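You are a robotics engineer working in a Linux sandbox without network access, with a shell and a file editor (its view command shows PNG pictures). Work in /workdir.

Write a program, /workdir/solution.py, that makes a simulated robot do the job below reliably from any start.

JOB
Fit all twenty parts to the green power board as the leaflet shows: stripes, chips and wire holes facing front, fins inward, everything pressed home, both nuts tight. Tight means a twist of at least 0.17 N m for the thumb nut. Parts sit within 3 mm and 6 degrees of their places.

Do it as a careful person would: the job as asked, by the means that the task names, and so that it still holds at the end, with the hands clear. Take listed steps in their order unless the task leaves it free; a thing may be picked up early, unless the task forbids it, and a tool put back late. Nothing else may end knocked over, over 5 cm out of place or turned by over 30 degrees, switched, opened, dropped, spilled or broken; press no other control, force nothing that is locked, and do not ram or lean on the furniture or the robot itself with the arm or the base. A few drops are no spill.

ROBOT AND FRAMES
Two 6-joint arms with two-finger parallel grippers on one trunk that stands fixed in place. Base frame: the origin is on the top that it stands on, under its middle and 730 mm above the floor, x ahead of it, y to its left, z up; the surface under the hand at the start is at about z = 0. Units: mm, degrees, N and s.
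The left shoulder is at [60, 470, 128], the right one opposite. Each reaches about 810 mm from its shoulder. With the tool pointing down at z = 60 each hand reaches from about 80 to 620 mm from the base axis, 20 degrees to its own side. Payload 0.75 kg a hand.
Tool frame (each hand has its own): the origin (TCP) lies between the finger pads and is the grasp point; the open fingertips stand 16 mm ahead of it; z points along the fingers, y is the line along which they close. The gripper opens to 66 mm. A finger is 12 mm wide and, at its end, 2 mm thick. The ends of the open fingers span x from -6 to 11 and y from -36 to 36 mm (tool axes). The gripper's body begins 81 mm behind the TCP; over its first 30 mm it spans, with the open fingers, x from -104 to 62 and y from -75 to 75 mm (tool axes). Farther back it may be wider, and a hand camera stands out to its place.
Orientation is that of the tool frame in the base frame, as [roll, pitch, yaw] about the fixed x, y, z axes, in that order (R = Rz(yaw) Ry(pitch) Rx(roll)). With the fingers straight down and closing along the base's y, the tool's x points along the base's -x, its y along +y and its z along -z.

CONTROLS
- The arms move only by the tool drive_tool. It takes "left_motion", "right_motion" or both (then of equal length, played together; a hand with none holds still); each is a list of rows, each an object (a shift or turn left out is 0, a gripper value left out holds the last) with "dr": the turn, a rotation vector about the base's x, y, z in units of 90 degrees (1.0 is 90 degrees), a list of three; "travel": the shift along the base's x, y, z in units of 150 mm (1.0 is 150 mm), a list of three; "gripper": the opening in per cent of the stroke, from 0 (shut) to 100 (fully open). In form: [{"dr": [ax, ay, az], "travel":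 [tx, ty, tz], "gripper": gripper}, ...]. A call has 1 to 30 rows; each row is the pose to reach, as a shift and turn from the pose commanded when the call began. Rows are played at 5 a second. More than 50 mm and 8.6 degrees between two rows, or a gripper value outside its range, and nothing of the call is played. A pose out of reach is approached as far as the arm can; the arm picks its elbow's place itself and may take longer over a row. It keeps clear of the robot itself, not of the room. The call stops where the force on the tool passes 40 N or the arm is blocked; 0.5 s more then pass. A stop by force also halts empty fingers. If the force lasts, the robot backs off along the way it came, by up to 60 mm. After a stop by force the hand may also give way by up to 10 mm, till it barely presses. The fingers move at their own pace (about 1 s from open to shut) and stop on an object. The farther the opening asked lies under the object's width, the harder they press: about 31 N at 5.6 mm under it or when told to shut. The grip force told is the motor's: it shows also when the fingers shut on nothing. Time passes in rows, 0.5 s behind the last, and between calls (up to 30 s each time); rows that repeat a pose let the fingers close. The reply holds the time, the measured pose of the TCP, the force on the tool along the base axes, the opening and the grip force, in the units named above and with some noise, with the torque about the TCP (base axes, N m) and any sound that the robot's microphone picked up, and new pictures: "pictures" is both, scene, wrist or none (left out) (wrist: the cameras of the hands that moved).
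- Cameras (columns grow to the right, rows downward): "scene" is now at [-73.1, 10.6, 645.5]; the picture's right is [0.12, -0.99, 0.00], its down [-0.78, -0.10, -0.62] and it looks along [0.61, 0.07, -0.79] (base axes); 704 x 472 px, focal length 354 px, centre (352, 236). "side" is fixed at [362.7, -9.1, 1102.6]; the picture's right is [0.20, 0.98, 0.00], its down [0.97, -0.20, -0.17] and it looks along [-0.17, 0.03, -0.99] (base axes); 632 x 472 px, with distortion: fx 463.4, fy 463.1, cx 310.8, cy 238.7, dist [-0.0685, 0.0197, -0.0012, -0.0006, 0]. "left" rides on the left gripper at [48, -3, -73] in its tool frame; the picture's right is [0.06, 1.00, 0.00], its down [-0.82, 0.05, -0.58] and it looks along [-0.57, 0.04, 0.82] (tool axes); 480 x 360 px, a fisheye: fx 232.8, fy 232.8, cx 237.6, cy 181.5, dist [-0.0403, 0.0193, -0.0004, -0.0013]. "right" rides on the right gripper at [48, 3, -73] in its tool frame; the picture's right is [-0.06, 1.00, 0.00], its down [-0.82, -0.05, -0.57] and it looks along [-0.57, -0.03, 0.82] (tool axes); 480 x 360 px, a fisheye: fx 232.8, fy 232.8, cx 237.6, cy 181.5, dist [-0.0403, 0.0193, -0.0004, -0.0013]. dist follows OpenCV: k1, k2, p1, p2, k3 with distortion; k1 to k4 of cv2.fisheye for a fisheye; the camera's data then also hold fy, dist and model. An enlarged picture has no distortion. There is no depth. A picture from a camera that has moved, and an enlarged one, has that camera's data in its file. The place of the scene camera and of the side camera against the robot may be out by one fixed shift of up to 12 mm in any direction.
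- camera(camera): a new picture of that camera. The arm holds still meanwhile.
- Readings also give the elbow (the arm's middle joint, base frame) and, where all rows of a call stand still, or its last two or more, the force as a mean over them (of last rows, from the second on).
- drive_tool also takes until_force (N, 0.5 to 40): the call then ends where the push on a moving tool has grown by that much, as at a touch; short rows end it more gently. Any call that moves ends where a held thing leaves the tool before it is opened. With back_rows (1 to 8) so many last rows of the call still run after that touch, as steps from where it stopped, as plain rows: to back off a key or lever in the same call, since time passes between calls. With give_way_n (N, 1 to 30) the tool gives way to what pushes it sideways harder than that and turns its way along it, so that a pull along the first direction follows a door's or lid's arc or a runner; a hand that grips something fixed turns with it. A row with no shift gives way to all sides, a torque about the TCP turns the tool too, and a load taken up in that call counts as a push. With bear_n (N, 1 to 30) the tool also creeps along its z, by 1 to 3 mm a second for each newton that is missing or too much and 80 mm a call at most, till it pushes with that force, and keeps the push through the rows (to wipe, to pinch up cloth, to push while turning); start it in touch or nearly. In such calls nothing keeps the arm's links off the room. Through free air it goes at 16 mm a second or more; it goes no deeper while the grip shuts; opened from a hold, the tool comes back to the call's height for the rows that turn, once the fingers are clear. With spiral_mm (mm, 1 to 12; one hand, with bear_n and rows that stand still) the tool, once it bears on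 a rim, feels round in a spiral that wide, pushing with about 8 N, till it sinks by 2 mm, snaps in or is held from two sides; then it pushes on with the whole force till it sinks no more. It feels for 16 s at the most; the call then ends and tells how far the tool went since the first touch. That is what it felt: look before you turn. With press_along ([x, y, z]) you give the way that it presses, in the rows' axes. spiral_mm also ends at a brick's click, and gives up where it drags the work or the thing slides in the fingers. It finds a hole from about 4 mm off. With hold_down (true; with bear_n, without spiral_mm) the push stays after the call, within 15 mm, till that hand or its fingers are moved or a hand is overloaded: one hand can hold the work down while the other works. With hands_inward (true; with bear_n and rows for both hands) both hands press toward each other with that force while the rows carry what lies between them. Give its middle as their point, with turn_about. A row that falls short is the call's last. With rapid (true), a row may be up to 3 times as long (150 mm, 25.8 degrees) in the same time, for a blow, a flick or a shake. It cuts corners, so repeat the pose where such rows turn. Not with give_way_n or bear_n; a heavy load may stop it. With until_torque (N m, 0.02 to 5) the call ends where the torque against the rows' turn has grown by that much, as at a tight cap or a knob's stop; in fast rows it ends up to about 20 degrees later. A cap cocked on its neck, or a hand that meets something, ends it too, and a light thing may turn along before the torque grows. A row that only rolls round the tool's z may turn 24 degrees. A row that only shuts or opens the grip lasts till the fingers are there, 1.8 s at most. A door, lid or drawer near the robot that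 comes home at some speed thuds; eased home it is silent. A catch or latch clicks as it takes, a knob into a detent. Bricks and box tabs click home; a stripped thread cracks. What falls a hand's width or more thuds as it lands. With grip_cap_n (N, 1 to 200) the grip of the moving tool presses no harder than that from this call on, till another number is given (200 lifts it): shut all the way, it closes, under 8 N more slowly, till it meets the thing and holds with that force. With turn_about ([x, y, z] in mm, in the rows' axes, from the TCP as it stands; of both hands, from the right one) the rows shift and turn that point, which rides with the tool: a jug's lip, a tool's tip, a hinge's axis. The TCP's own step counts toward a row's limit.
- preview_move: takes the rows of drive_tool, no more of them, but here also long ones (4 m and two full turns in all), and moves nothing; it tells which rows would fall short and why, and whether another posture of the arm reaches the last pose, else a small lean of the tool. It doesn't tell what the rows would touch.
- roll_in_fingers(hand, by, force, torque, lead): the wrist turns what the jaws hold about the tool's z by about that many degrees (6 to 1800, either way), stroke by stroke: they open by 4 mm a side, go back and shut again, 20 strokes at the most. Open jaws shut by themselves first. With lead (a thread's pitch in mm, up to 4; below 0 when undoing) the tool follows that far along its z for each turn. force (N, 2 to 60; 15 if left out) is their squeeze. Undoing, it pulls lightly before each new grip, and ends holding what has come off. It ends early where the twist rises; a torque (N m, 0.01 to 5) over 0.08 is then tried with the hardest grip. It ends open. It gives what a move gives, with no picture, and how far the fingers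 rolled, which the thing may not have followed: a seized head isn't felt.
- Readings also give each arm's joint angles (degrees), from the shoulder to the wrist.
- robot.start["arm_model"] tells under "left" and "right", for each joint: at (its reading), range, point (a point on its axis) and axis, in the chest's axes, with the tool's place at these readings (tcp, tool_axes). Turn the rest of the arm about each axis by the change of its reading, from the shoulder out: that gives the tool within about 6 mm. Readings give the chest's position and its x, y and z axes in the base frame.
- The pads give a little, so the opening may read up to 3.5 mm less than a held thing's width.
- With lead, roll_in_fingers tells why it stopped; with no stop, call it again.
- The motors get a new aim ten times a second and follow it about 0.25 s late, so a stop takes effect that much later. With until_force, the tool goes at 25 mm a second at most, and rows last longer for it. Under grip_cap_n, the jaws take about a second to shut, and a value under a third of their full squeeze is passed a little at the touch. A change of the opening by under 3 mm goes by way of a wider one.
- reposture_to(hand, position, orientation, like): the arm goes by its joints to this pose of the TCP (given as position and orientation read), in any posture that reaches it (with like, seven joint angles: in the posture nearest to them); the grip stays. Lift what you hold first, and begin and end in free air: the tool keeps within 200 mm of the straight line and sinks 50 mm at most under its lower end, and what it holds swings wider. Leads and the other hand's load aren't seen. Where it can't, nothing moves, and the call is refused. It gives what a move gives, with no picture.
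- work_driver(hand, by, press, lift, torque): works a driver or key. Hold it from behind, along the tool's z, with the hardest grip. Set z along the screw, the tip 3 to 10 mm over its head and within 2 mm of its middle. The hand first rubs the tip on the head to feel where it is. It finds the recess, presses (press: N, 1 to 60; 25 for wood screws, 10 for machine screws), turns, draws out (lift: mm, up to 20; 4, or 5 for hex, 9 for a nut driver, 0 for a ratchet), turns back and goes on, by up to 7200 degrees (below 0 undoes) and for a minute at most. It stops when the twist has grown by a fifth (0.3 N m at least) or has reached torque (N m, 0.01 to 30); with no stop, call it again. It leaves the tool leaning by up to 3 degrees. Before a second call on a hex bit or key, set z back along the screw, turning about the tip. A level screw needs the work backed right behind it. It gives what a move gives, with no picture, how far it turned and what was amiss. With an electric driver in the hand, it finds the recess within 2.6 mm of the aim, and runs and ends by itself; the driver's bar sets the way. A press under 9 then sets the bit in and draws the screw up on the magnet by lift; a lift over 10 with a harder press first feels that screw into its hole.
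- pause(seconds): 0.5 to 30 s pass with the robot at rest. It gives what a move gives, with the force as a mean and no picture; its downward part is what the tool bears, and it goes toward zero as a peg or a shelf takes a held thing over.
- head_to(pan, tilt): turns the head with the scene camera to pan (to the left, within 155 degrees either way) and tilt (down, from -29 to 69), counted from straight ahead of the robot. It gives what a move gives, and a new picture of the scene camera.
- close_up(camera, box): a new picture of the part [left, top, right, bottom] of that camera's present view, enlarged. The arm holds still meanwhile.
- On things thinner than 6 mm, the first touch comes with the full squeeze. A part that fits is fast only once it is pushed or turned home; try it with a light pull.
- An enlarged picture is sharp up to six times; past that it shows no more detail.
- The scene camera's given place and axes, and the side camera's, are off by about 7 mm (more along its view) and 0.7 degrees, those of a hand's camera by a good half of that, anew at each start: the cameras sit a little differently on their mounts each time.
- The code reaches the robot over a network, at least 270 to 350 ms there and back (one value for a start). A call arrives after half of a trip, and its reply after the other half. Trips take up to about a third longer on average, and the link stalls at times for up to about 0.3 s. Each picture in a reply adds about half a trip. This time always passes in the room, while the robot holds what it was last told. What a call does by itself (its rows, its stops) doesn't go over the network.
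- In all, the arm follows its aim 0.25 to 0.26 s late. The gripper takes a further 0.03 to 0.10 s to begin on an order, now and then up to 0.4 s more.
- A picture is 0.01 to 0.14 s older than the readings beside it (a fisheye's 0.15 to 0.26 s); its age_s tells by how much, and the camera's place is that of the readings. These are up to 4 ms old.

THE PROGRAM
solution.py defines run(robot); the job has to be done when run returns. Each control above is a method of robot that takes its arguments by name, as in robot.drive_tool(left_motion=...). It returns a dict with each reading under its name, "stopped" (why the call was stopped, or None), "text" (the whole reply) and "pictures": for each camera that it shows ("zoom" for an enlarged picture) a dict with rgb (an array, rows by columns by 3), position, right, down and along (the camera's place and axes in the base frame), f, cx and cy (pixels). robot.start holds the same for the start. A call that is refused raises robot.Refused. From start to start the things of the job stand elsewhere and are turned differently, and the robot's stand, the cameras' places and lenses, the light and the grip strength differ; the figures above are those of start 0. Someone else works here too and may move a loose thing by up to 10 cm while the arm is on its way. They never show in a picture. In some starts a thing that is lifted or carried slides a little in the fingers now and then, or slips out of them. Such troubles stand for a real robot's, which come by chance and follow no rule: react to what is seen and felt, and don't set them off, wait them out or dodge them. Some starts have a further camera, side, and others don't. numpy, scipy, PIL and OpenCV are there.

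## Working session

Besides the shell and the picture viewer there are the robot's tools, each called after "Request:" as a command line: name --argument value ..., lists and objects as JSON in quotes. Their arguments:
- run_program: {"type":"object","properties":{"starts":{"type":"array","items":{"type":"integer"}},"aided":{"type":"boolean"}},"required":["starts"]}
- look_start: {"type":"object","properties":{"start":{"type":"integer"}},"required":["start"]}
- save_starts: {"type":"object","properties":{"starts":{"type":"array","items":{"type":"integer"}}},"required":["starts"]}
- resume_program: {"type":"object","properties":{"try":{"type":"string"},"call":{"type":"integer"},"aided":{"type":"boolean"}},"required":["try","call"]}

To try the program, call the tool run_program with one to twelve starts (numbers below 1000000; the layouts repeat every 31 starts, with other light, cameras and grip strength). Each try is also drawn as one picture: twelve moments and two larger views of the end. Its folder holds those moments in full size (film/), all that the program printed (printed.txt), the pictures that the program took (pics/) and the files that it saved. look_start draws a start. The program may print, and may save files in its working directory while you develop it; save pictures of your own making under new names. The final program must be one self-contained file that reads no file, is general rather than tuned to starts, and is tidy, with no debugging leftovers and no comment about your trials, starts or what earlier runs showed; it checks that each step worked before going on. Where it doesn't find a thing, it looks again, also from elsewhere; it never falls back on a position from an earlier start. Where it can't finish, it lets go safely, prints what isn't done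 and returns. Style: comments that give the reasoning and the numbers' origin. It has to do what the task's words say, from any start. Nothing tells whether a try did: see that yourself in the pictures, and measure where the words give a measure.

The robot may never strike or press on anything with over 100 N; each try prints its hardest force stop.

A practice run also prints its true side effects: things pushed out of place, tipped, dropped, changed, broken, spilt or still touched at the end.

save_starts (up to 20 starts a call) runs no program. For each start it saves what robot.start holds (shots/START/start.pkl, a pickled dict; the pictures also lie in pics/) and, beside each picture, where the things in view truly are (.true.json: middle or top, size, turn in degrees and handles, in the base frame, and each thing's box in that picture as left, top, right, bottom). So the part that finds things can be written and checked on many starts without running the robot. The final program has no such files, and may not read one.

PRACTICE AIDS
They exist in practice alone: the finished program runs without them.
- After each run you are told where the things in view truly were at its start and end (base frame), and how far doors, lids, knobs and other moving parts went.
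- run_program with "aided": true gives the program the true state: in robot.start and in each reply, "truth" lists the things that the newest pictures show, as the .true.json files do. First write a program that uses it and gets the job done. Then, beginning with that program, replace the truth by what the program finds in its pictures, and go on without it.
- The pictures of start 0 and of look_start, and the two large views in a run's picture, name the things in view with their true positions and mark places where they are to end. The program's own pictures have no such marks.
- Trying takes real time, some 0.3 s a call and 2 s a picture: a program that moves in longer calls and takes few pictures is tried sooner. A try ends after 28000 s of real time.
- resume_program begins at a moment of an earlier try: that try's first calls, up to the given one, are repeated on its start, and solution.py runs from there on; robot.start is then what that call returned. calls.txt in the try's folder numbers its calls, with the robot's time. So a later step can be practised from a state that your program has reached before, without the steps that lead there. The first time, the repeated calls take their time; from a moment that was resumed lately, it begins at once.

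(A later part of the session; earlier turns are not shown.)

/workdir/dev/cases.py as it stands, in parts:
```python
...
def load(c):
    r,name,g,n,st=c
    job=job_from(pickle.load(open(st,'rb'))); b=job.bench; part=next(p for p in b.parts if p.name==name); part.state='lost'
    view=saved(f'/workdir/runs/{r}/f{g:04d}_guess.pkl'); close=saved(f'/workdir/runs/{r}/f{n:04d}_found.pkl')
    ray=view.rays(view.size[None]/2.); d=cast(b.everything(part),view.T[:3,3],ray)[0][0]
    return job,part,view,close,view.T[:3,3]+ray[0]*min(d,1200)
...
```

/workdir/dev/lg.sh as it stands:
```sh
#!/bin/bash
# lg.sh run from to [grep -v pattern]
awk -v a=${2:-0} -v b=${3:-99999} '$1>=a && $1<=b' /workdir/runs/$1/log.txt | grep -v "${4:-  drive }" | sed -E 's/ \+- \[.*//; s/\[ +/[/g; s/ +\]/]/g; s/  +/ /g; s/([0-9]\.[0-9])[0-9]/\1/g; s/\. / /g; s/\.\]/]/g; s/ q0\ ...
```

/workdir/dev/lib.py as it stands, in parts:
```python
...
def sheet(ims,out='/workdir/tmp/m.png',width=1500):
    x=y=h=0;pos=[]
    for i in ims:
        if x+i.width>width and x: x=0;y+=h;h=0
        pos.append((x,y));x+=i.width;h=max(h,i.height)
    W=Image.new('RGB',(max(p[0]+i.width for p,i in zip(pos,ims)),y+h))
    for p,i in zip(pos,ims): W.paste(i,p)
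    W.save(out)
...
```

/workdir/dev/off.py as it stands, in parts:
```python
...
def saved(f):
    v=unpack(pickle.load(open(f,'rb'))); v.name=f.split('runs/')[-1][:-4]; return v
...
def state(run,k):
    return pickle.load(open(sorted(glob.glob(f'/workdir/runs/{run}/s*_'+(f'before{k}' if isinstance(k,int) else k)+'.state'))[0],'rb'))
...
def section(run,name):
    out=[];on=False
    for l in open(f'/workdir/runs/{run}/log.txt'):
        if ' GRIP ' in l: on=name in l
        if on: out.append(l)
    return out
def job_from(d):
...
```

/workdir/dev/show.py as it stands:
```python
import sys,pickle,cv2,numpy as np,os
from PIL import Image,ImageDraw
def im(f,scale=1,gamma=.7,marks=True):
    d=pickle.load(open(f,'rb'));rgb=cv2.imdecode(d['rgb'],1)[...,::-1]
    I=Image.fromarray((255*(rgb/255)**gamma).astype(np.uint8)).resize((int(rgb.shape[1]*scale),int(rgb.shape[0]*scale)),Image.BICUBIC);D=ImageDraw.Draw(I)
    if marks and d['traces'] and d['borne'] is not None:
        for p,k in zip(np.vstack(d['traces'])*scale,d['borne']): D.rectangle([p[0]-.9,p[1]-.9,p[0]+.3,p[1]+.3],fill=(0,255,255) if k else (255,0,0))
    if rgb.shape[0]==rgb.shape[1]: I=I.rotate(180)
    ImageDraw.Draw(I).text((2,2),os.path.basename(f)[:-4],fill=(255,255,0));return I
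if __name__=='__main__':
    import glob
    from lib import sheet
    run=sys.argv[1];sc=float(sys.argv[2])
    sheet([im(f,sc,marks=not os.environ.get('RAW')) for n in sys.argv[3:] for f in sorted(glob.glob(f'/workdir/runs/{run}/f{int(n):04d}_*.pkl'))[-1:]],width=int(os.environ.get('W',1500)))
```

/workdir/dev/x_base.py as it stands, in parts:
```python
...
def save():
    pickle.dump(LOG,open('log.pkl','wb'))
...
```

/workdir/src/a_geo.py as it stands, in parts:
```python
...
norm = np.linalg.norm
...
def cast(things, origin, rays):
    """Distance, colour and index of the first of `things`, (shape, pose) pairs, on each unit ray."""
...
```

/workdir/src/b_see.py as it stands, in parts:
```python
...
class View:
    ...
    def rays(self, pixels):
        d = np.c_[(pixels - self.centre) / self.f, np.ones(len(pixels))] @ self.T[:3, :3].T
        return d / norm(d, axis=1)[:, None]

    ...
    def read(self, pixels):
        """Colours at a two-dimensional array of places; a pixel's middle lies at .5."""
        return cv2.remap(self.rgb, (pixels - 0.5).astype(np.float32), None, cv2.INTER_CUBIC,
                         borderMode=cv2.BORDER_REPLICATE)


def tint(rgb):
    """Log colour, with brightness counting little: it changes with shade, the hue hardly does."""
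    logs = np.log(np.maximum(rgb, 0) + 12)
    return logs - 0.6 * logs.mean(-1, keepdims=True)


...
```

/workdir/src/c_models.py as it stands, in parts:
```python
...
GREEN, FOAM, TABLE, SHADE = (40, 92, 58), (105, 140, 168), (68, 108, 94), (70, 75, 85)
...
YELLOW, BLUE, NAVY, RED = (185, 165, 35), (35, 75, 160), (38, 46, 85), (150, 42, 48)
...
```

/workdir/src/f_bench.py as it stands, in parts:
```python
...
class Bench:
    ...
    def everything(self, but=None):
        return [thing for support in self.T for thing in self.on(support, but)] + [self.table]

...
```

```bash
cd /workdir; W=140 dev/lg.sh 038_start31 76 112 "drive\|moved\|preview"; cd dev; cat multi.py; python multi.py 0.6 038_31:56,70,81,83,90,92,98,105,109,135,165,194,199,201,221,226,228
```

```text
79 131s fit bearings q.8 457 [0.0 1.0 1.8 0.4 -0.2 -0.0] [0.0 1.0 1.8 0.4 -0.2 -0.0]
80 131s fit part q.6 205 [0.0 -1.3 2.5 -0.0 -7.0 0.2] 
81 131s fit part q.7 113 [0.0 -0.0 -0.3 -0.9 -6.1 1.1] 
81 131s doubles [0.7 0.7 0.5 0.5 0.7 0.7 0.5 0.5] {0: 1.0, 1: -1.0, 4: 0.0, 5: 0.0}
81 131s likeliest [0] 0 0.0 0.0
83 135s fit bearings q.8 417 [1.2 -0.5 0.4 0.0 0.0 -0.0] [1.2 -0.5 0.4 0.0 0.0 -0.0]
84 135s fit part q.7 177 [0.7 0.5 -1.2 -2.2 -4.7 -1.4] 
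86 138s shut [-0.3 -0.7 0.6 0.1 -0.2 -0.2] width 30 28.9
89 146s repos r 0 {'hand': 'right', 'position': [158.5172127634994, 6.75342560597462, 241.1756601025887], 'orientation': [-99.5746619055611,
90 146s fit part q.9 149 [0.4 -0.0 -0.3 -1.8 0.4 0.1] 
90 146s hold [0.7 -0.0 -1.0 -1.8 0.6 0.1]
92 151s repos l 0 {'hand': 'left', 'position': [209.360972106856, 84.316703624707, 233.660158839313], 'orientation': [-105.1436722112544, -3
93 151s fit meet q.9 57 [-16.7 -9.2 -3.3 -0.6 -0.1 0.0] [0.8 0.0 0.1 0.1 -0.2 0.7 0.1]
95 154s fit meet q.8 106 [-0.5 1.7 0.3 1.6 0.0 -0.0] [0.8 0.1 -0.1 -0.1 -0.7 0.2 -0.8]
97 156s fit meet q.8 126 [-0.8 0.6 -0.9 1.7 -1.0 1.7] [0.8 0.0 -0.2 -0.0 -0.2 0.0 0.7]
100 160s shut [0.4 -0.8 0.2 0.2 -0.2 -0.1] width 20 18.7
103 167s repos r 0 {'hand': 'right', 'position': [274.9627921774075, -258.8810335572573, 239.6605649605463], 'orientation': [-178.1733472942
105 170s fit part q.8 132 [1.3 -0.2 -0.0 -1.2 -3.4 -0.4] 
105 170s hold [0.8 -0.2 -0.3 -1.2 -3.2 -0.4]
106 174s repos l 0 {'hand': 'left', 'position': [269.300614606106, 283.48121571989, 235.189252432083], 'orientation': [179.2581079725256, 3.
109 180s fit bearings q.9 658 [-8.6 5.2 -8.6 0.4 -0.4 -0.7] [-8.6 5.2 -8.6 0.4 -0.4 -0.7]
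109 180s TROUBLE relay no bearings
"""multi.py scale run:n,n,... run:n ...  (r suffix on n = raw)"""
import sys,glob,os
from show import im
from lib import sheet
sc=float(sys.argv[1]); out=[]
for a in sys.argv[2:]:
    run,ns=a.split(':'); r,s=run.split('_')
    for n in ns.split(','):
        for f in sorted(glob.glob(f'/workdir/runs/{r}_start{s}/f{int(n.rstrip("r")):04d}_*.pkl'))[-1:]: out.append(im(f,sc,marks=not n.endswith('r')))
sheet(out,width=int(os.environ.get('W',1500)))
```

View /workdir/tmp/m.png

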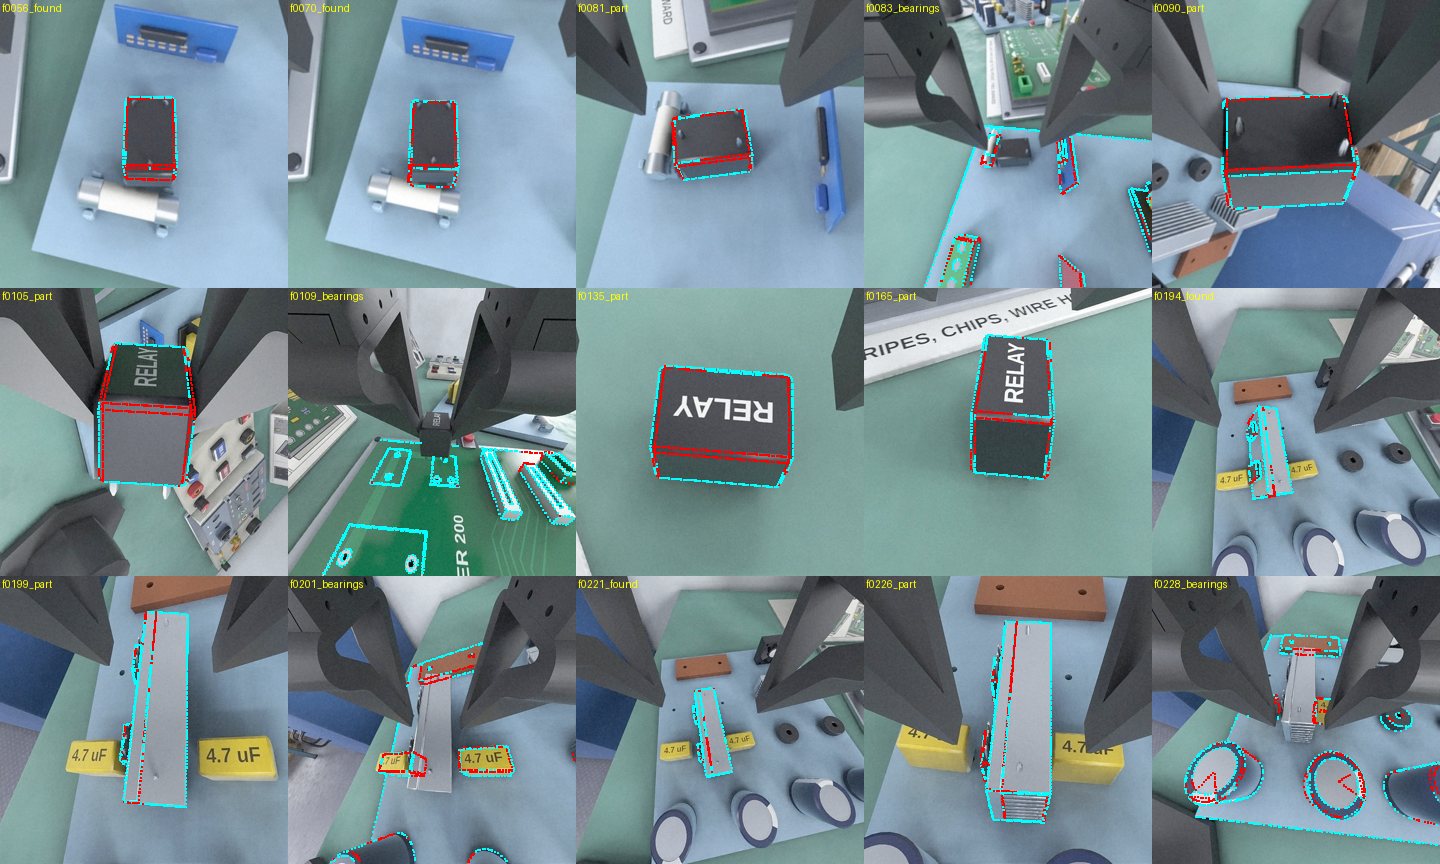

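```bash
cd /workdir; W=150 dev/lg.sh 038_start31 202 207 "moved\|preview"; W=150 dev/lg.sh 038_start31 229 232 "preview"; echo; W=150 dev/lg.sh 038_start42 103 107 "moved\|preview"; echo; grep -E "GRIP|FOUND|TROUBLE|DROPPED|DONE|fit part" runs/038_start37/log.txt | sed -E 's/\[ +/[/g; s/  +/ /g; s/\+-.*//' | cut -c1-150 | sed -n '4,60p'
```

```text
202 319s fit part q.9 356 [0.2 1.2 -0.3 0.0 0.1 0.4] 
203 322s drive l 3 [296.5, 394.1, 52.4] F [0.4, -2.2, 3.1] o 37.8 0.0 
204 323s drive l 1 [296.6, 395.3, 51.8] F [2.2, -2.9, 9.0] o 23.4 32.3 
204 323s shut [0.2 0.0 0.8 0.0 0.1 -0.0] width 24 23.4
205 325s drive l 6 [296.4, 395.6, 75.2] F [-0.8, 0.0, -5.8] o 23.4 32.4 
205 325s TROUBLE rear heat sink it has to be gripped anew
206 327s drive l 5 [295.6, 398.0, 146.3] F [-0.3, -1.3, -4.3] o 0.0 19.3 
206 327s TROUBLE rear heat sink it slipped out of the fingers
207 330s drive l 8 [339.2, 509.9, 277.3] F [-3.9, -0.9, -3.8] o 40.2 0.1 
229 361s fit part q.7 337 [0.3 -0.1 0.2 0.2 -0.0 -0.4] 
230 364s drive l 3 [250.3, 388.8, 50.6] F [-0.1, 0.2, 3.7] o 37.8 0.0 
230 364s moved [0.9 0.2 0.4 0.0 -0.0 -0.2] sag [0.0 0.4 0.2 -0.0 0.1 -0] 
231 365s drive l 1 [250.1, 389.4, 50.4] F [0.0, -2.4, 8.4] o 28.1 32.1 
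231 365s shut [-0.9 0.9 -0.2 -0.1 -0.0 0.1] width 24 28.1
232 366s drive l 1 [249.9, 389.5, 50.0] F [0.6, -0.5, 3.7] o 37.8 0.0 
232 366s TROUBLE rear heat sink the fingers did not get it

103 158s fit part q.9 860 [0.3 -0.0 0.2 -0.0 0 -0.0] 
104 161s drive l 2 [126.7, 127.5, 31.8] F [1.5, -1.3, 2.4] o 56.0 0.1 
105 163s drive l 1 [126.4, 127.8, 31.2] F [0.1, 2.6, 4.7] o 41.4 23.8 
105 163s shut [0.6 -0.0 1.6 -0.1 -0 0.0] width 41.6 41.4
106 165s drive l 6 [124.9, 128.7, 54.1] F [0.6, 0.5, -7.0] o 41.4 24.4 
106 165s TROUBLE rear heat sink it has to be gripped anew
107 168s drive l 6 [123.2, 130.8, 144.1] F [-0.4, 1.6, -1.2] o 0.0 18.7 stopped in row 6 (left hand): the held thing left the tool; the commanded pose
107 168s TROUBLE rear heat sink it slipped out of the fingers

38 58s DROPPED fuse
52 73s FOUND fuse stray [265.5 -174.25 4.38 -104.66 20.35 128.99]
52 73s GRIP fuse [('right', 9.7, 10, [0, 0, 0, 69, -69, -69]), None]
56 94s fit part q0.82 207 [0.46 0.54 0.48 2.61 -0.23 0.53] 
59 96s fit part q0.77 210 [-0.03 0.08 -0.07 0.49 0.3 -0.04] 
62 102s TROUBLE fuse it has to be gripped anew
82 134s FOUND fuse stray [131.56 -133. 3.67 -18.74 75.91 26.69]
82 134s GRIP fuse [('right', 32.3, 10, [0, -16, -3, 101, 101, -42]), ('left', 4.5, 9.6, [0, 0, -4, 0, 0, -90])]
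93 173s fit part q0.47 146 [-2.79 -4.43 -3.55 0.03 -0.08 -0.46] 
94 173s fit part q0.44 102 [-0.4 -9.42 -0.66 -1.31 -1. -1.08] 
94 173s TROUBLE fuse it is not where it was
110 197s FOUND fuse stray [131.78 -133.04 3.26 -19.6 76.36 25.55]
110 197s GRIP fuse [('right', 34.5, 10, [0, -16, -3, 101, 101, -42]), ('left', 4.5, 9.6, [0, 0, -4, 0, 0, -90])]
116 225s fit part q0.40 172 [-3.92 -7.87 -0.79 -1.84 -0.81 -1.9 ] 
117 225s fit part q0.40 127 [-1.59 -11.49 1.05 -0.52 -0.38 -0.05] 
117 225s TROUBLE fuse it is not where it was
133 249s FOUND fuse stray [132.86 -133.01 3.09 -20.26 79.31 25.31]
133 249s GRIP fuse [('right', 36.6, 10, [0, -16, -3, 101, 101, -42]), ('left', 4.5, 9.6, [0, 0, -4, 0, 0, -90])]
139 274s fit part q0.39 173 [-4.49 -8.54 -0.52 0.36 -0.01 -0.63] 
140 274s fit part q0.37 127 [-1.66 -13.39 2.78 -0.98 -0.6 -0.27] 
140 274s TROUBLE fuse it is not where it was
141 274s GRIP striped capacitor 3 [('left', 0.0, 30, [0, 0, 12, 0, 0, -90])]
147 299s fit part q0.77 97 [0. 0.19 0.12 0.05 -0. -0.03] 
149 302s fit part q0.75 150 [-0.01 -0.1 -0.15 0.01 0.01 0.31] 
156 314s DROPPED striped capacitor 3
172 330s FOUND striped capacitor 3 stray [181.93 419.5 15.11 101.58 32.62 91.24]
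172 330s TROUBLE striped capacitor 3 no grip reaches it
188 368s FOUND striped capacitor 3 stray [176.55 421.16 28.18 -56.33 82.31 -69.8 ]
220 368s GRIP striped capacitor 3 [('left', 13.8, 30, [1, -4, 10, 80, -62, 80]), ('right', 14.2, 30, [0, 0, 12, 4, -15, 30])]
225 421s fit part q0.78 192 [0.29 -0.08 0.33 -0.57 1.4 1.43] 
228 425s fit part q0.82 191 [-0.24 -0.37 0.89 1.29 -0.81 -0.32] 
231 431s TROUBLE striped capacitor 3 it slipped out of the fingers
249 450s FOUND striped capacitor 3 stray [176.58 421.55 27.79 -55.46 83.01 -70.15]
293 450s GRIP striped capacitor 3 [('left', 17.0, 30, [1, -4, 10, 80, -62, 80]), ('right', 14.2, 30, [0, 0, 12, 4, -15, 30])]
298 506s fit part q0.11 194 [4.06 -0.47 2.19 -0.54 -0.94 1.9 ] 
299 506s fit part q0.11 99 [2.17 23.55 7.55 -0.06 -0.26 -0.55] 
299 506s TROUBLE striped capacitor 3 it is not where it was
316 525s FOUND striped capacitor 3 stray [255.46 358.77 28.38 -15.22 -97.86 -76.42]
317 525s GRIP striped capacitor 3 [('left', 6.9, 30, [2, 3, 35, -39, 68, 51]), ('right', 11.4, 30, [0, 0, 12, 31, 18, -117])]
322 560s fit part q0.51 261 [-0.74 -1.11 -1.01 0.82 -2.07 -0.24] 
323 560s fit part q0.43 183 [-0.26 -0.45 0.3 5.15 2.55 -3.51] 
323 560s TROUBLE striped capacitor 3 it is not where it was
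```

```bash
cd /workdir; grep -E "SPOTS|fit guess|fit found" runs/038_start36/log.txt | awk '$1>231 && $1<295' | sed -E 's/\[ +/[/g; s/  +/ /g; s/\+-.*//; s/q0\.[0-9]+ [0-9]+ \[[^]]*\]//' | cut -c1-150; echo;  grep -E "SPOTS|fit guess|fit found" runs/038_start40/log.txt | awk '$1>110 && $1<192' | sed -E 's/\[ +/[/g; s/  +/ /g; s/\+-.*//; s/q0\.[0-9]+ [0-9]+ \[[^]]*\]//' | cut -c1-150; echo; grep -E "GRIP|FOUND|TROUBLE|shut" runs/038_start38/log.txt | awk '$1>40 && $1<126' | sed -E 's/\[ +/[/g; s/  +/ /g; s/\+-.*//' | cut -c1-150; ls runs/038_start36/*end* runs/038_start36/film | head -20 | tr '\n' ' '
```

```text
241 323s SPOTS []

130 195s SPOTS [[401.0, 264.0, 15.0]]
131 195s fit guess  [np.float64(0.33152173913043476)] 
135 208s fit guess  [np.float64(0.12529550827423167)] 
140 218s fit guess  [np.float64(0.21666666666666667)] 
140 218s fit guess  [np.float64(0.5974025974025974)] 
143 233s fit found  [0.22 4.87 0. 62. 396.12 39.47 -0.17 0.02 0.99] 
147 243s fit guess  [np.float64(0.321285140562249)] 
151 250s fit guess  [np.float64(0.4557823129251701)] 
154 259s fit found  [0.57 161.98 0. 364.13 213.31 49.33 0.53 0.69 0.49] 

53 68s FOUND blue card stray [238.72 -172.21 -1.99 -74.61 -53.2 -97.33]
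53 68s TROUBLE blue card no grip reaches it
67 89s FOUND blue card stray [237.85 -172.73 0.7 -78.07 -51.51 -93.65]
67 89s GRIP blue card [('right', 12.4, 51.6, [0, 0, 18, 127, 0, 127]), ('left', 4.7, 5, [-2, 0, 20, -12, -12, -89])]
83 122s shut [-0.68 0.86 -1.4 0.12 -0.24 0.28] width 51.6 0.0
84 124s TROUBLE blue card the fingers did not get it
99 141s FOUND blue card stray [263.66 -173.2 4.87 -82.67 -50.93 -89.13]
99 141s GRIP blue card [('right', 8.4, 51.6, [0, 0, 9, 127, 0, 127]), ('left', 4.7, 5, [-2, 0, 20, -12, -12, -89])]
109 162s shut [-0.92 4. -0.94 -0.03 -0.21 -0.1 ] width 51.6 0.0
110 164s TROUBLE blue card the fingers did not get it
125 180s FOUND blue card stray [276.44 -174.52 -1. -75.35 -53.18 -95.72]
125 180s TROUBLE blue card no grip reaches it
125 180s GRIP front heat sink [('left', 0.6, 24, [0, 0, 24, 0, 0, 90])]
runs/038_start36/film: 00_0s.png 01_19s.png 02_51s.png 03_86s.png 04_109s.png 05_143s.png 06_194s.png 07_246s.png 08_318s.png 09_395s.png 10_519s.png 11_615s.png ls: cannot access 'runs/038_start36/*end*': No such file or directory
```

```bash
cd /workdir/dev; ls ../runs/038_start36/pics | sed -n '95,125p' | grep png | tr '\n' ' '; python multi.py 0.6 038_37:82,93,94,172,225,298,316,322 038_38:53,67,79,99,105,125 038_40:131,151,154; python - <<'EOF'
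from PIL import Image
a=Image.open('/workdir/tmp/m.png'); b=Image.open('/workdir/runs/038_start36/film/09_395s.png'); print(b.size)
b.thumbnail((860,290)); W=Image.new('RGB',a.size); W.paste(a); W.paste(b,(580,a.height-290)); W.save('/workdir/tmp/m.png')
EOF
```

```text
096_zoom.png 097_zoom.png 101_zoom.png 102_zoom.png 130_zoom.png 131_zoom.png 133_zoom.png 134_zoom.png 149_zoom.png 150_zoom.png 151_zoom.png 152_zoom.png 153_zoom.png 154_zoom.png 155_zoom.png (640, 400)
```

View /workdir/tmp/m.png

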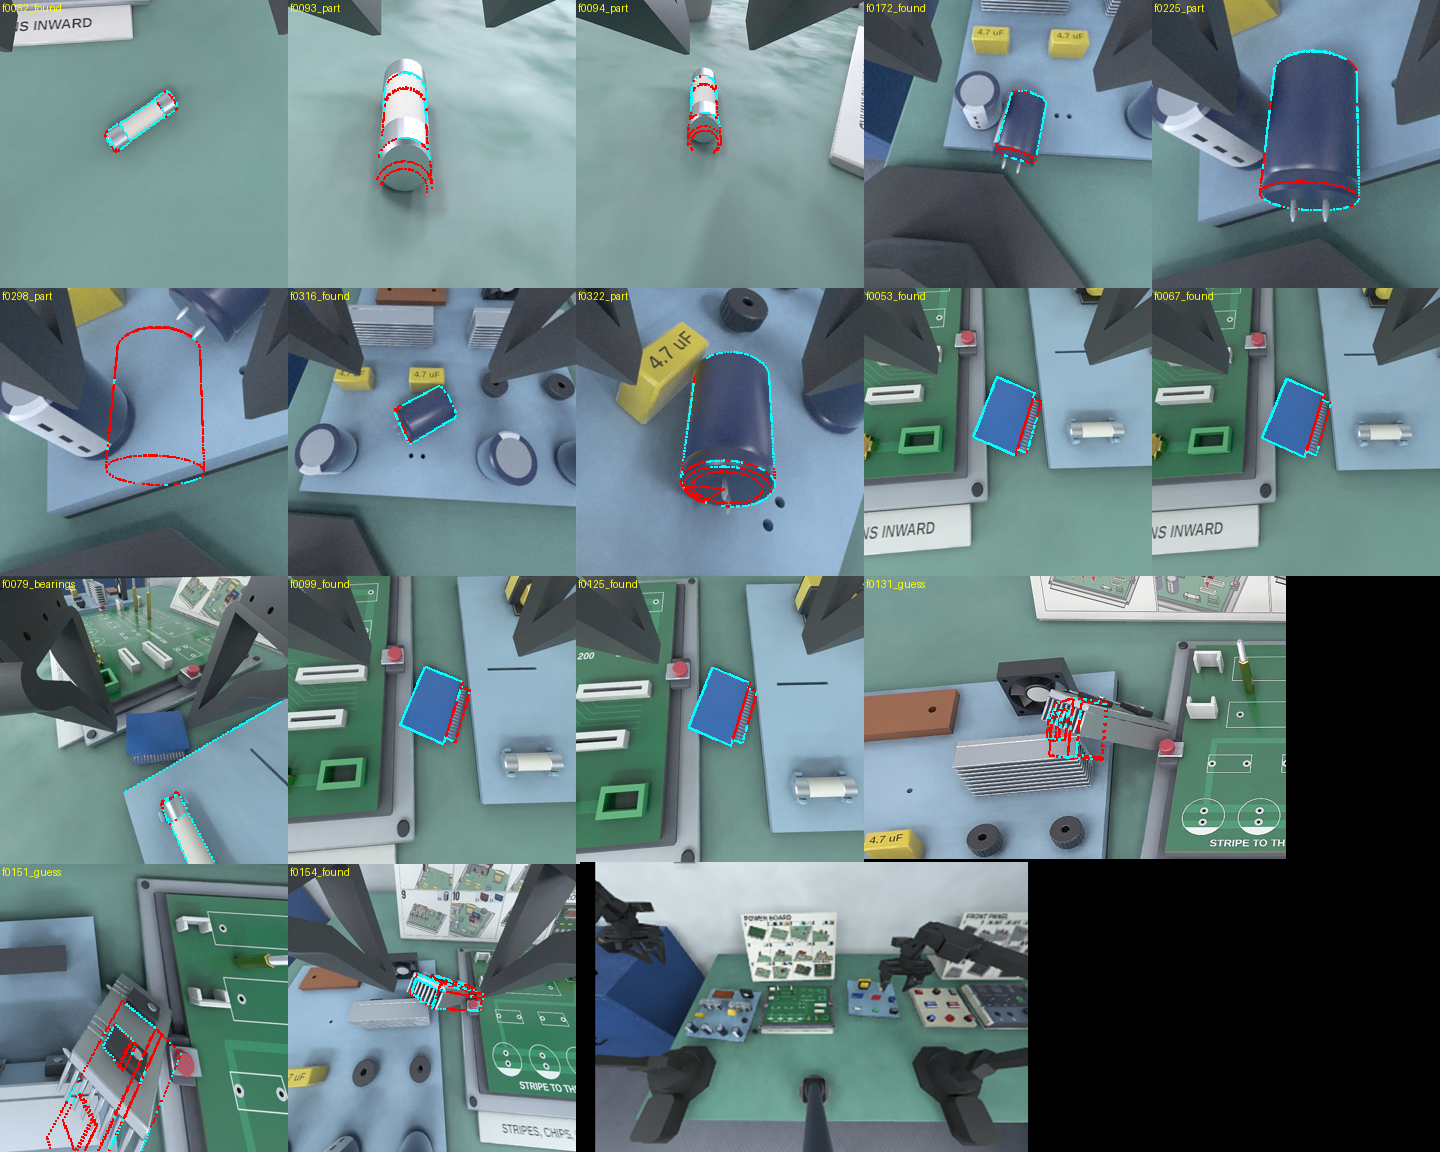

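```bash
cd /workdir/dev; ls ../runs/038_start36/pics | grep png | awk -F_ '$1>228 && $1<262' | tr '\n' ' '; W=130 ./lg.sh 038_start36 231 242 "moved"; python - <<'EOF'
from PIL import Image
import glob
fs=[f for f in sorted(glob.glob('/workdir/runs/038_start36/pics/*.png')) if 228<int(f.split('/')[-1][:3])<262][:8]
ims=[Image.open(f) for f in fs]
from lib import sheet
for i in ims: i.thumbnail((370,370))
sheet(ims)
EOF
```

```text
241_zoom.png 242_zoom.png 244_zoom.png 245_zoom.png 254_zoom.png 256_zoom.png 260_zoom.png 231 320s drive l 4 [307.4, 283.5, 143.6] F [-4.6, 3.8, -3.5] o 65.9 0.0 heard=thud
231 320s DROPPED right film capacitor
232 323s drive l 10 [345.0, 505.7, 282.1] F [-6.2, -1.0, -5.2] o 39.8 0.0 
234 323s fit search q.9 571 [-0.0 -0.1 -0.1 -0.0 0.0 0.0] 
236 323s fit search q.9 546 [0.0 -0 -0.2 -0.0 -0.0 -0] 
241 323s SPOTS []
242 331s drive l 8 [202.3, 385.3, 200.1] F [5.2, -1.1, 3.5] o 65.9 0.0 
```

View /workdir/tmp/m.png

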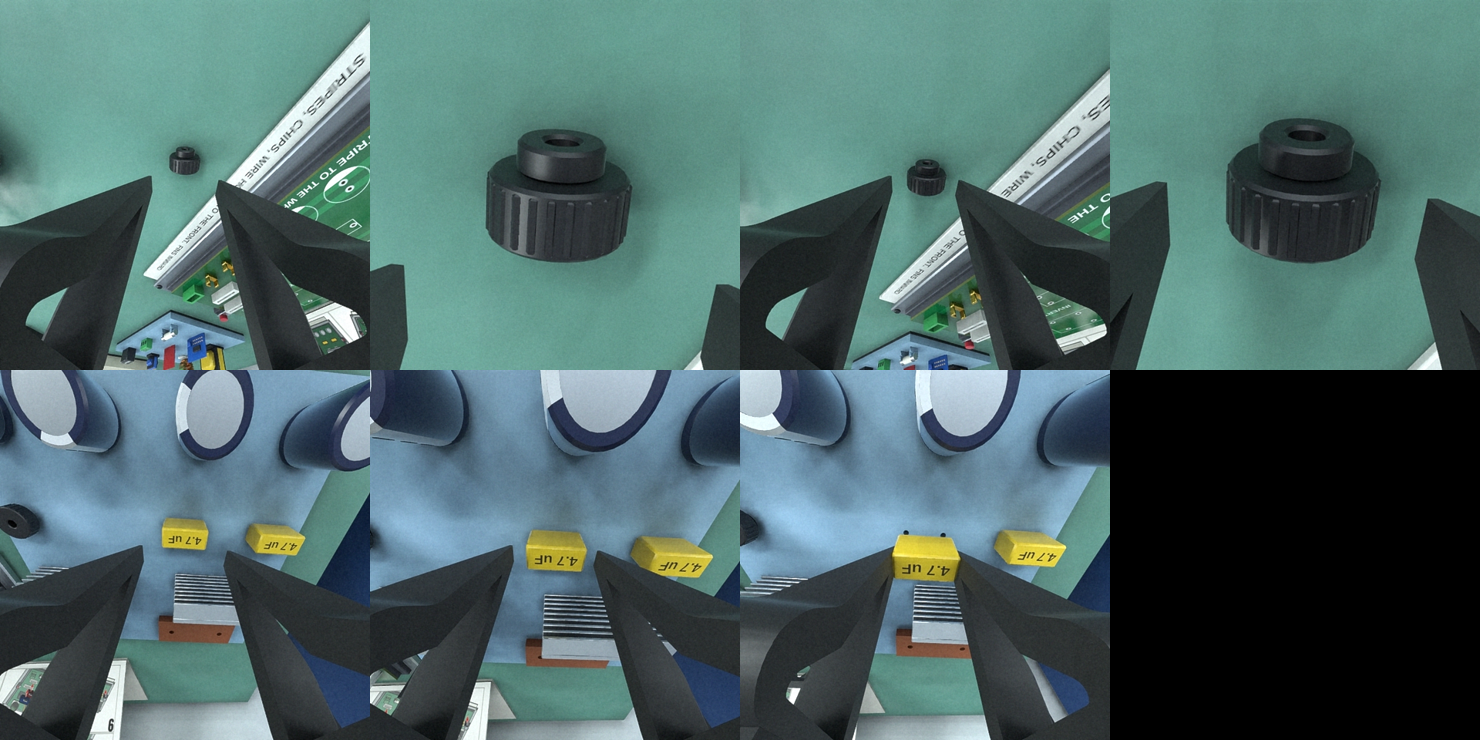

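```bash
cd /workdir/dev; python - <<'EOF'
from PIL import Image
import glob,json
fs=[f for f in sorted(glob.glob('/workdir/runs/038_start36/pics/*.png')) if 260<int(f.split('/')[-1][:3])<330]
print([(f[-12:-9],round(json.load(open(f[:-4]+'.json'))['position'][2])) for f in fs][:22])
fs=[f for f in fs if json.load(open(f[:-4]+'.json'))['position'][2]>600]
ims=[Image.open(f) for f in fs[1:2]+fs[6:7]]
from lib import sheet
for i in ims: i.thumbnail((740,500))
sheet(ims)
EOF
```

```text
[('266', 640), ('267', 640), ('268', 640), ('269', 640), ('270', 640), ('271', 640), ('272', 640), ('273', 640), ('274', 640), ('276', 273), ('277', 273), ('279', 275), ('280', 275), ('283', 271), ('284', 271), ('286', 276), ('287', 276), ('289', 273), ('290', 273), ('292', 277), ('293', 277), ('295', 274)]
```

View /workdir/tmp/m.png

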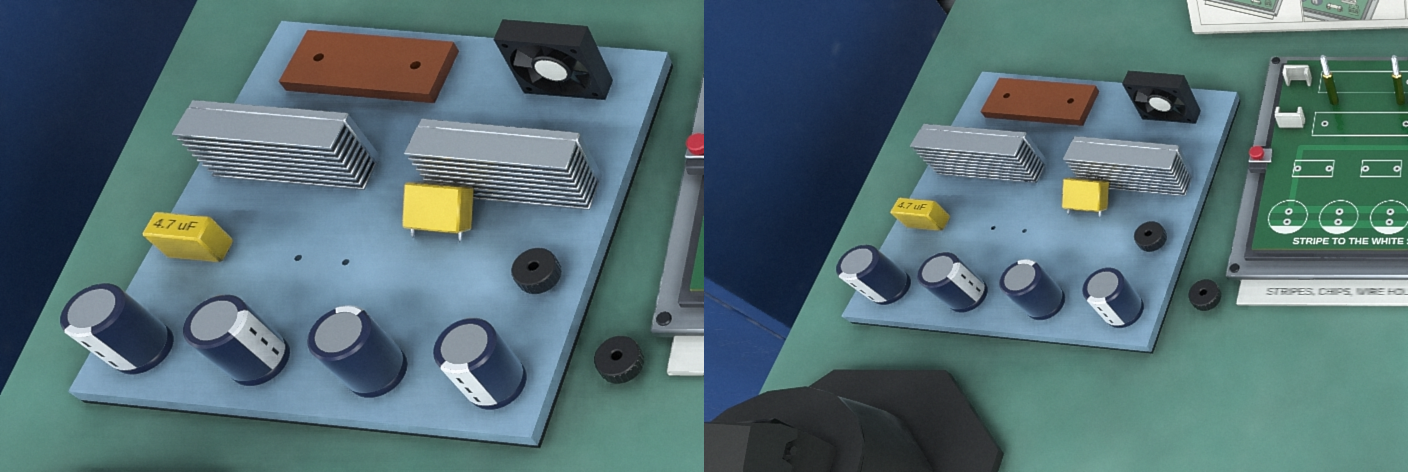

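```bash
cd /workdir/dev; python - <<'EOF'
from lib import *
im=np.array(Image.open('/workdir/runs/038_start36/pics/267_zoom.png').convert('RGB')).astype(float)
foam=im[290:300,400:420].mean((0,1)); y=im[205:220,420:455].mean((0,1)); y2=im[240:250,170:195].mean((0,1))
print(foam,y,y2); g=tint(foam)-tint(np.array(FOAM))
for c in (y,y2): print(norm(tint(c)-g-tint(np.array(YELLOW))),norm(tint(c)-g-tint(np.array(FOAM))))
EOF
```

```text
[104.5  135.71 157.55] [241.78 221.57  97.51] [162.95 148.26  62.4 ]
0.6130586377578823 0.9100140573741968
0.5063612937227598 0.9048859085376255
```

```bash
cd /workdir/dev; cat > col.py <<'EOF'
from off import *
import collections
acc=collections.defaultdict(list)
def add(kind,v,things,s):
    px=np.stack(np.meshgrid(*(np.arange(1.0,n,2) for n in v.size)),-1); rays=v.rays(px.reshape(-1,2))
    d,c,w=cast(things,v.T[:3,3],rays); seen=tint(v.read(px)).reshape(-1,3)
    plain=(c==FOAM).all(1)|(c==GREEN).all(1)
    if plain.sum()<500: return
    seen-=np.median((seen-tint(c))[plain],0)
    for col in np.unique(c[np.isfinite(d)],axis=0):
        m=(c==col).all(1).reshape(px.shape[:2]); m=cv2.erode(m.astype(np.uint8),np.ones((3,3))).ravel()>0
        if m.sum()>12: acc[kind,tuple(col.astype(int).tolist())].append(np.median(seen[m],0))
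for d in sorted(glob.glob('/workdir/runs/036_*')):
    if not os.path.exists(d+'/log.txt'): continue
    run=os.path.basename(d); job=job_from(state(run,0)); th=job.bench.everything()
    for v in job.bench.first_views: add('head',v,th,run)
    for f in sorted(glob.glob(d+'/f*_bearings.pkl'))[:2]: add('hand',saved(f),th,run)
    job=job_from(state(run,2)); th=job.bench.everything(); n=int(section(run,'right film')[0].split()[0])
    for f in [f for f in sorted(glob.glob(d+'/f*_bearings.pkl')) if int(os.path.basename(f)[1:5])>n][1:3]: add('hand',saved(f),th,run)
def untint(t): return np.exp(t+1.5*t.mean())-12
for (kind,col),v in sorted(acc.items(),key=lambda k:k[0][::-1]):
    v=np.array(v); m=np.median(v,0); e0=norm(v-tint(np.array(col)),axis=1); e1=norm(v-m,axis=1)
    print(kind,col,len(v),untint(m).round(),'old %.2f %.2f new %.2f %.2f'%(np.median(e0),np.percentile(e0,95),np.median(e1),np.percentile(e1,95)))
EOF
python col.py
```

```text
hand (19, 56, 28) 17 [33. 84. 51.] old 0.29 0.63 new 0.20 0.44
head (19, 56, 28) 20 [17. 58. 28.] old 0.11 0.17 new 0.08 0.14
hand (35, 75, 160) 24 [ 57.  85. 120.] old 0.58 0.97 new 0.22 0.63
head (35, 75, 160) 24 [ 31.  77. 143.] old 0.11 0.17 new 0.06 0.09
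hand (36, 36, 40) 48 [45. 51. 57.] old 0.19 0.60 new 0.11 0.42
head (36, 36, 40) 36 [31. 39. 44.] old 0.16 0.20 new 0.07 0.16
hand (38, 46, 85) 23 [54. 72. 97.] old 0.25 0.44 new 0.07 0.20
head (38, 46, 85) 20 [37. 55. 75.] old 0.17 0.26 new 0.06 0.11
hand (40, 92, 58) 39 [46. 99. 67.] old 0.13 0.46 new 0.08 0.46
head (40, 92, 58) 32 [44. 97. 68.] old 0.10 0.16 new 0.06 0.08
hand (48, 140, 70) 19 [ 62. 116.  89.] old 0.38 0.59 new 0.23 0.37
head (48, 140, 70) 24 [ 54. 142.  82.] old 0.12 0.20 new 0.07 0.19
hand (60, 62, 68) 43 [49. 62. 62.] old 0.20 0.60 new 0.15 0.52
head (60, 62, 68) 33 [56. 65. 70.] old 0.09 0.12 new 0.05 0.09
hand (60, 115, 75) 3 [83. 93. 60.] old 0.42 0.43 new 0.08 0.38
hand (68, 108, 94) 48 [ 80. 121. 115.] old 0.14 0.31 new 0.06 0.31
head (68, 108, 94) 36 [ 77. 122. 111.] old 0.11 0.14 new 0.05 0.07
hand (70, 75, 85) 20 [45. 52. 58.] old 0.28 0.43 new 0.08 0.66
head (70, 75, 85) 21 [59. 75. 81.] old 0.12 0.19 new 0.07 0.12
hand (105, 112, 125) 47 [77. 97. 97.] old 0.22 0.60 new 0.16 0.48
head (105, 112, 125) 36 [104. 122. 129.] old 0.08 0.11 new 0.06 0.09
hand (105, 140, 168) 48 [104. 140. 166.] old 0.02 0.50 new 0.01 0.49
head (105, 140, 168) 36 [101. 139. 162.] old 0.03 0.11 new 0.03 0.08
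hand (120, 100, 25) 19 [43. 83. 53.] old 1.05 1.14 new 0.13 0.42
head (120, 100, 25) 24 [34. 59. 15.] old 0.71 0.84 new 0.07 0.15
hand (128, 64, 40) 23 [116.  76.  58.] old 0.29 0.37 new 0.04 0.08
head (128, 64, 40) 12 [116.  74.  53.] old 0.23 0.24 new 0.01 0.04
hand (145, 152, 165) 41 [ 88. 118. 131.] old 0.27 0.74 new 0.16 0.56
head (145, 152, 165) 36 [135. 156. 163.] old 0.08 0.12 new 0.05 0.09
hand (150, 42, 48) 37 [53. 65. 65.] old 1.00 1.14 new 0.15 0.29
head (150, 42, 48) 36 [91. 82. 75.] old 0.81 0.92 new 0.21 0.59
head (150, 95, 50) 10 [113.  73.  46.] old 0.20 0.27 new 0.08 0.12
hand (170, 174, 184) 23 [159. 177. 195.] old 0.09 0.13 new 0.05 0.10
head (170, 174, 184) 16 [135. 156. 166.] old 0.13 0.19 new 0.02 0.09
hand (185, 165, 35) 47 [154. 152.  64.] old 0.54 1.26 new 0.16 0.86
head (185, 165, 35) 36 [170. 162.  58.] old 0.37 0.42 new 0.06 0.09
hand (200, 195, 175) 22 [106. 148. 155.] old 0.42 0.60 new 0.18 0.34
head (200, 195, 175) 24 [209. 227. 208.] old 0.12 0.18 new 0.05 0.08
hand (200, 205, 205) 48 [157. 180. 185.] old 0.15 0.73 new 0.14 0.60
head (200, 205, 205) 36 [191. 211. 208.] old 0.07 0.20 new 0.04 0.20
```

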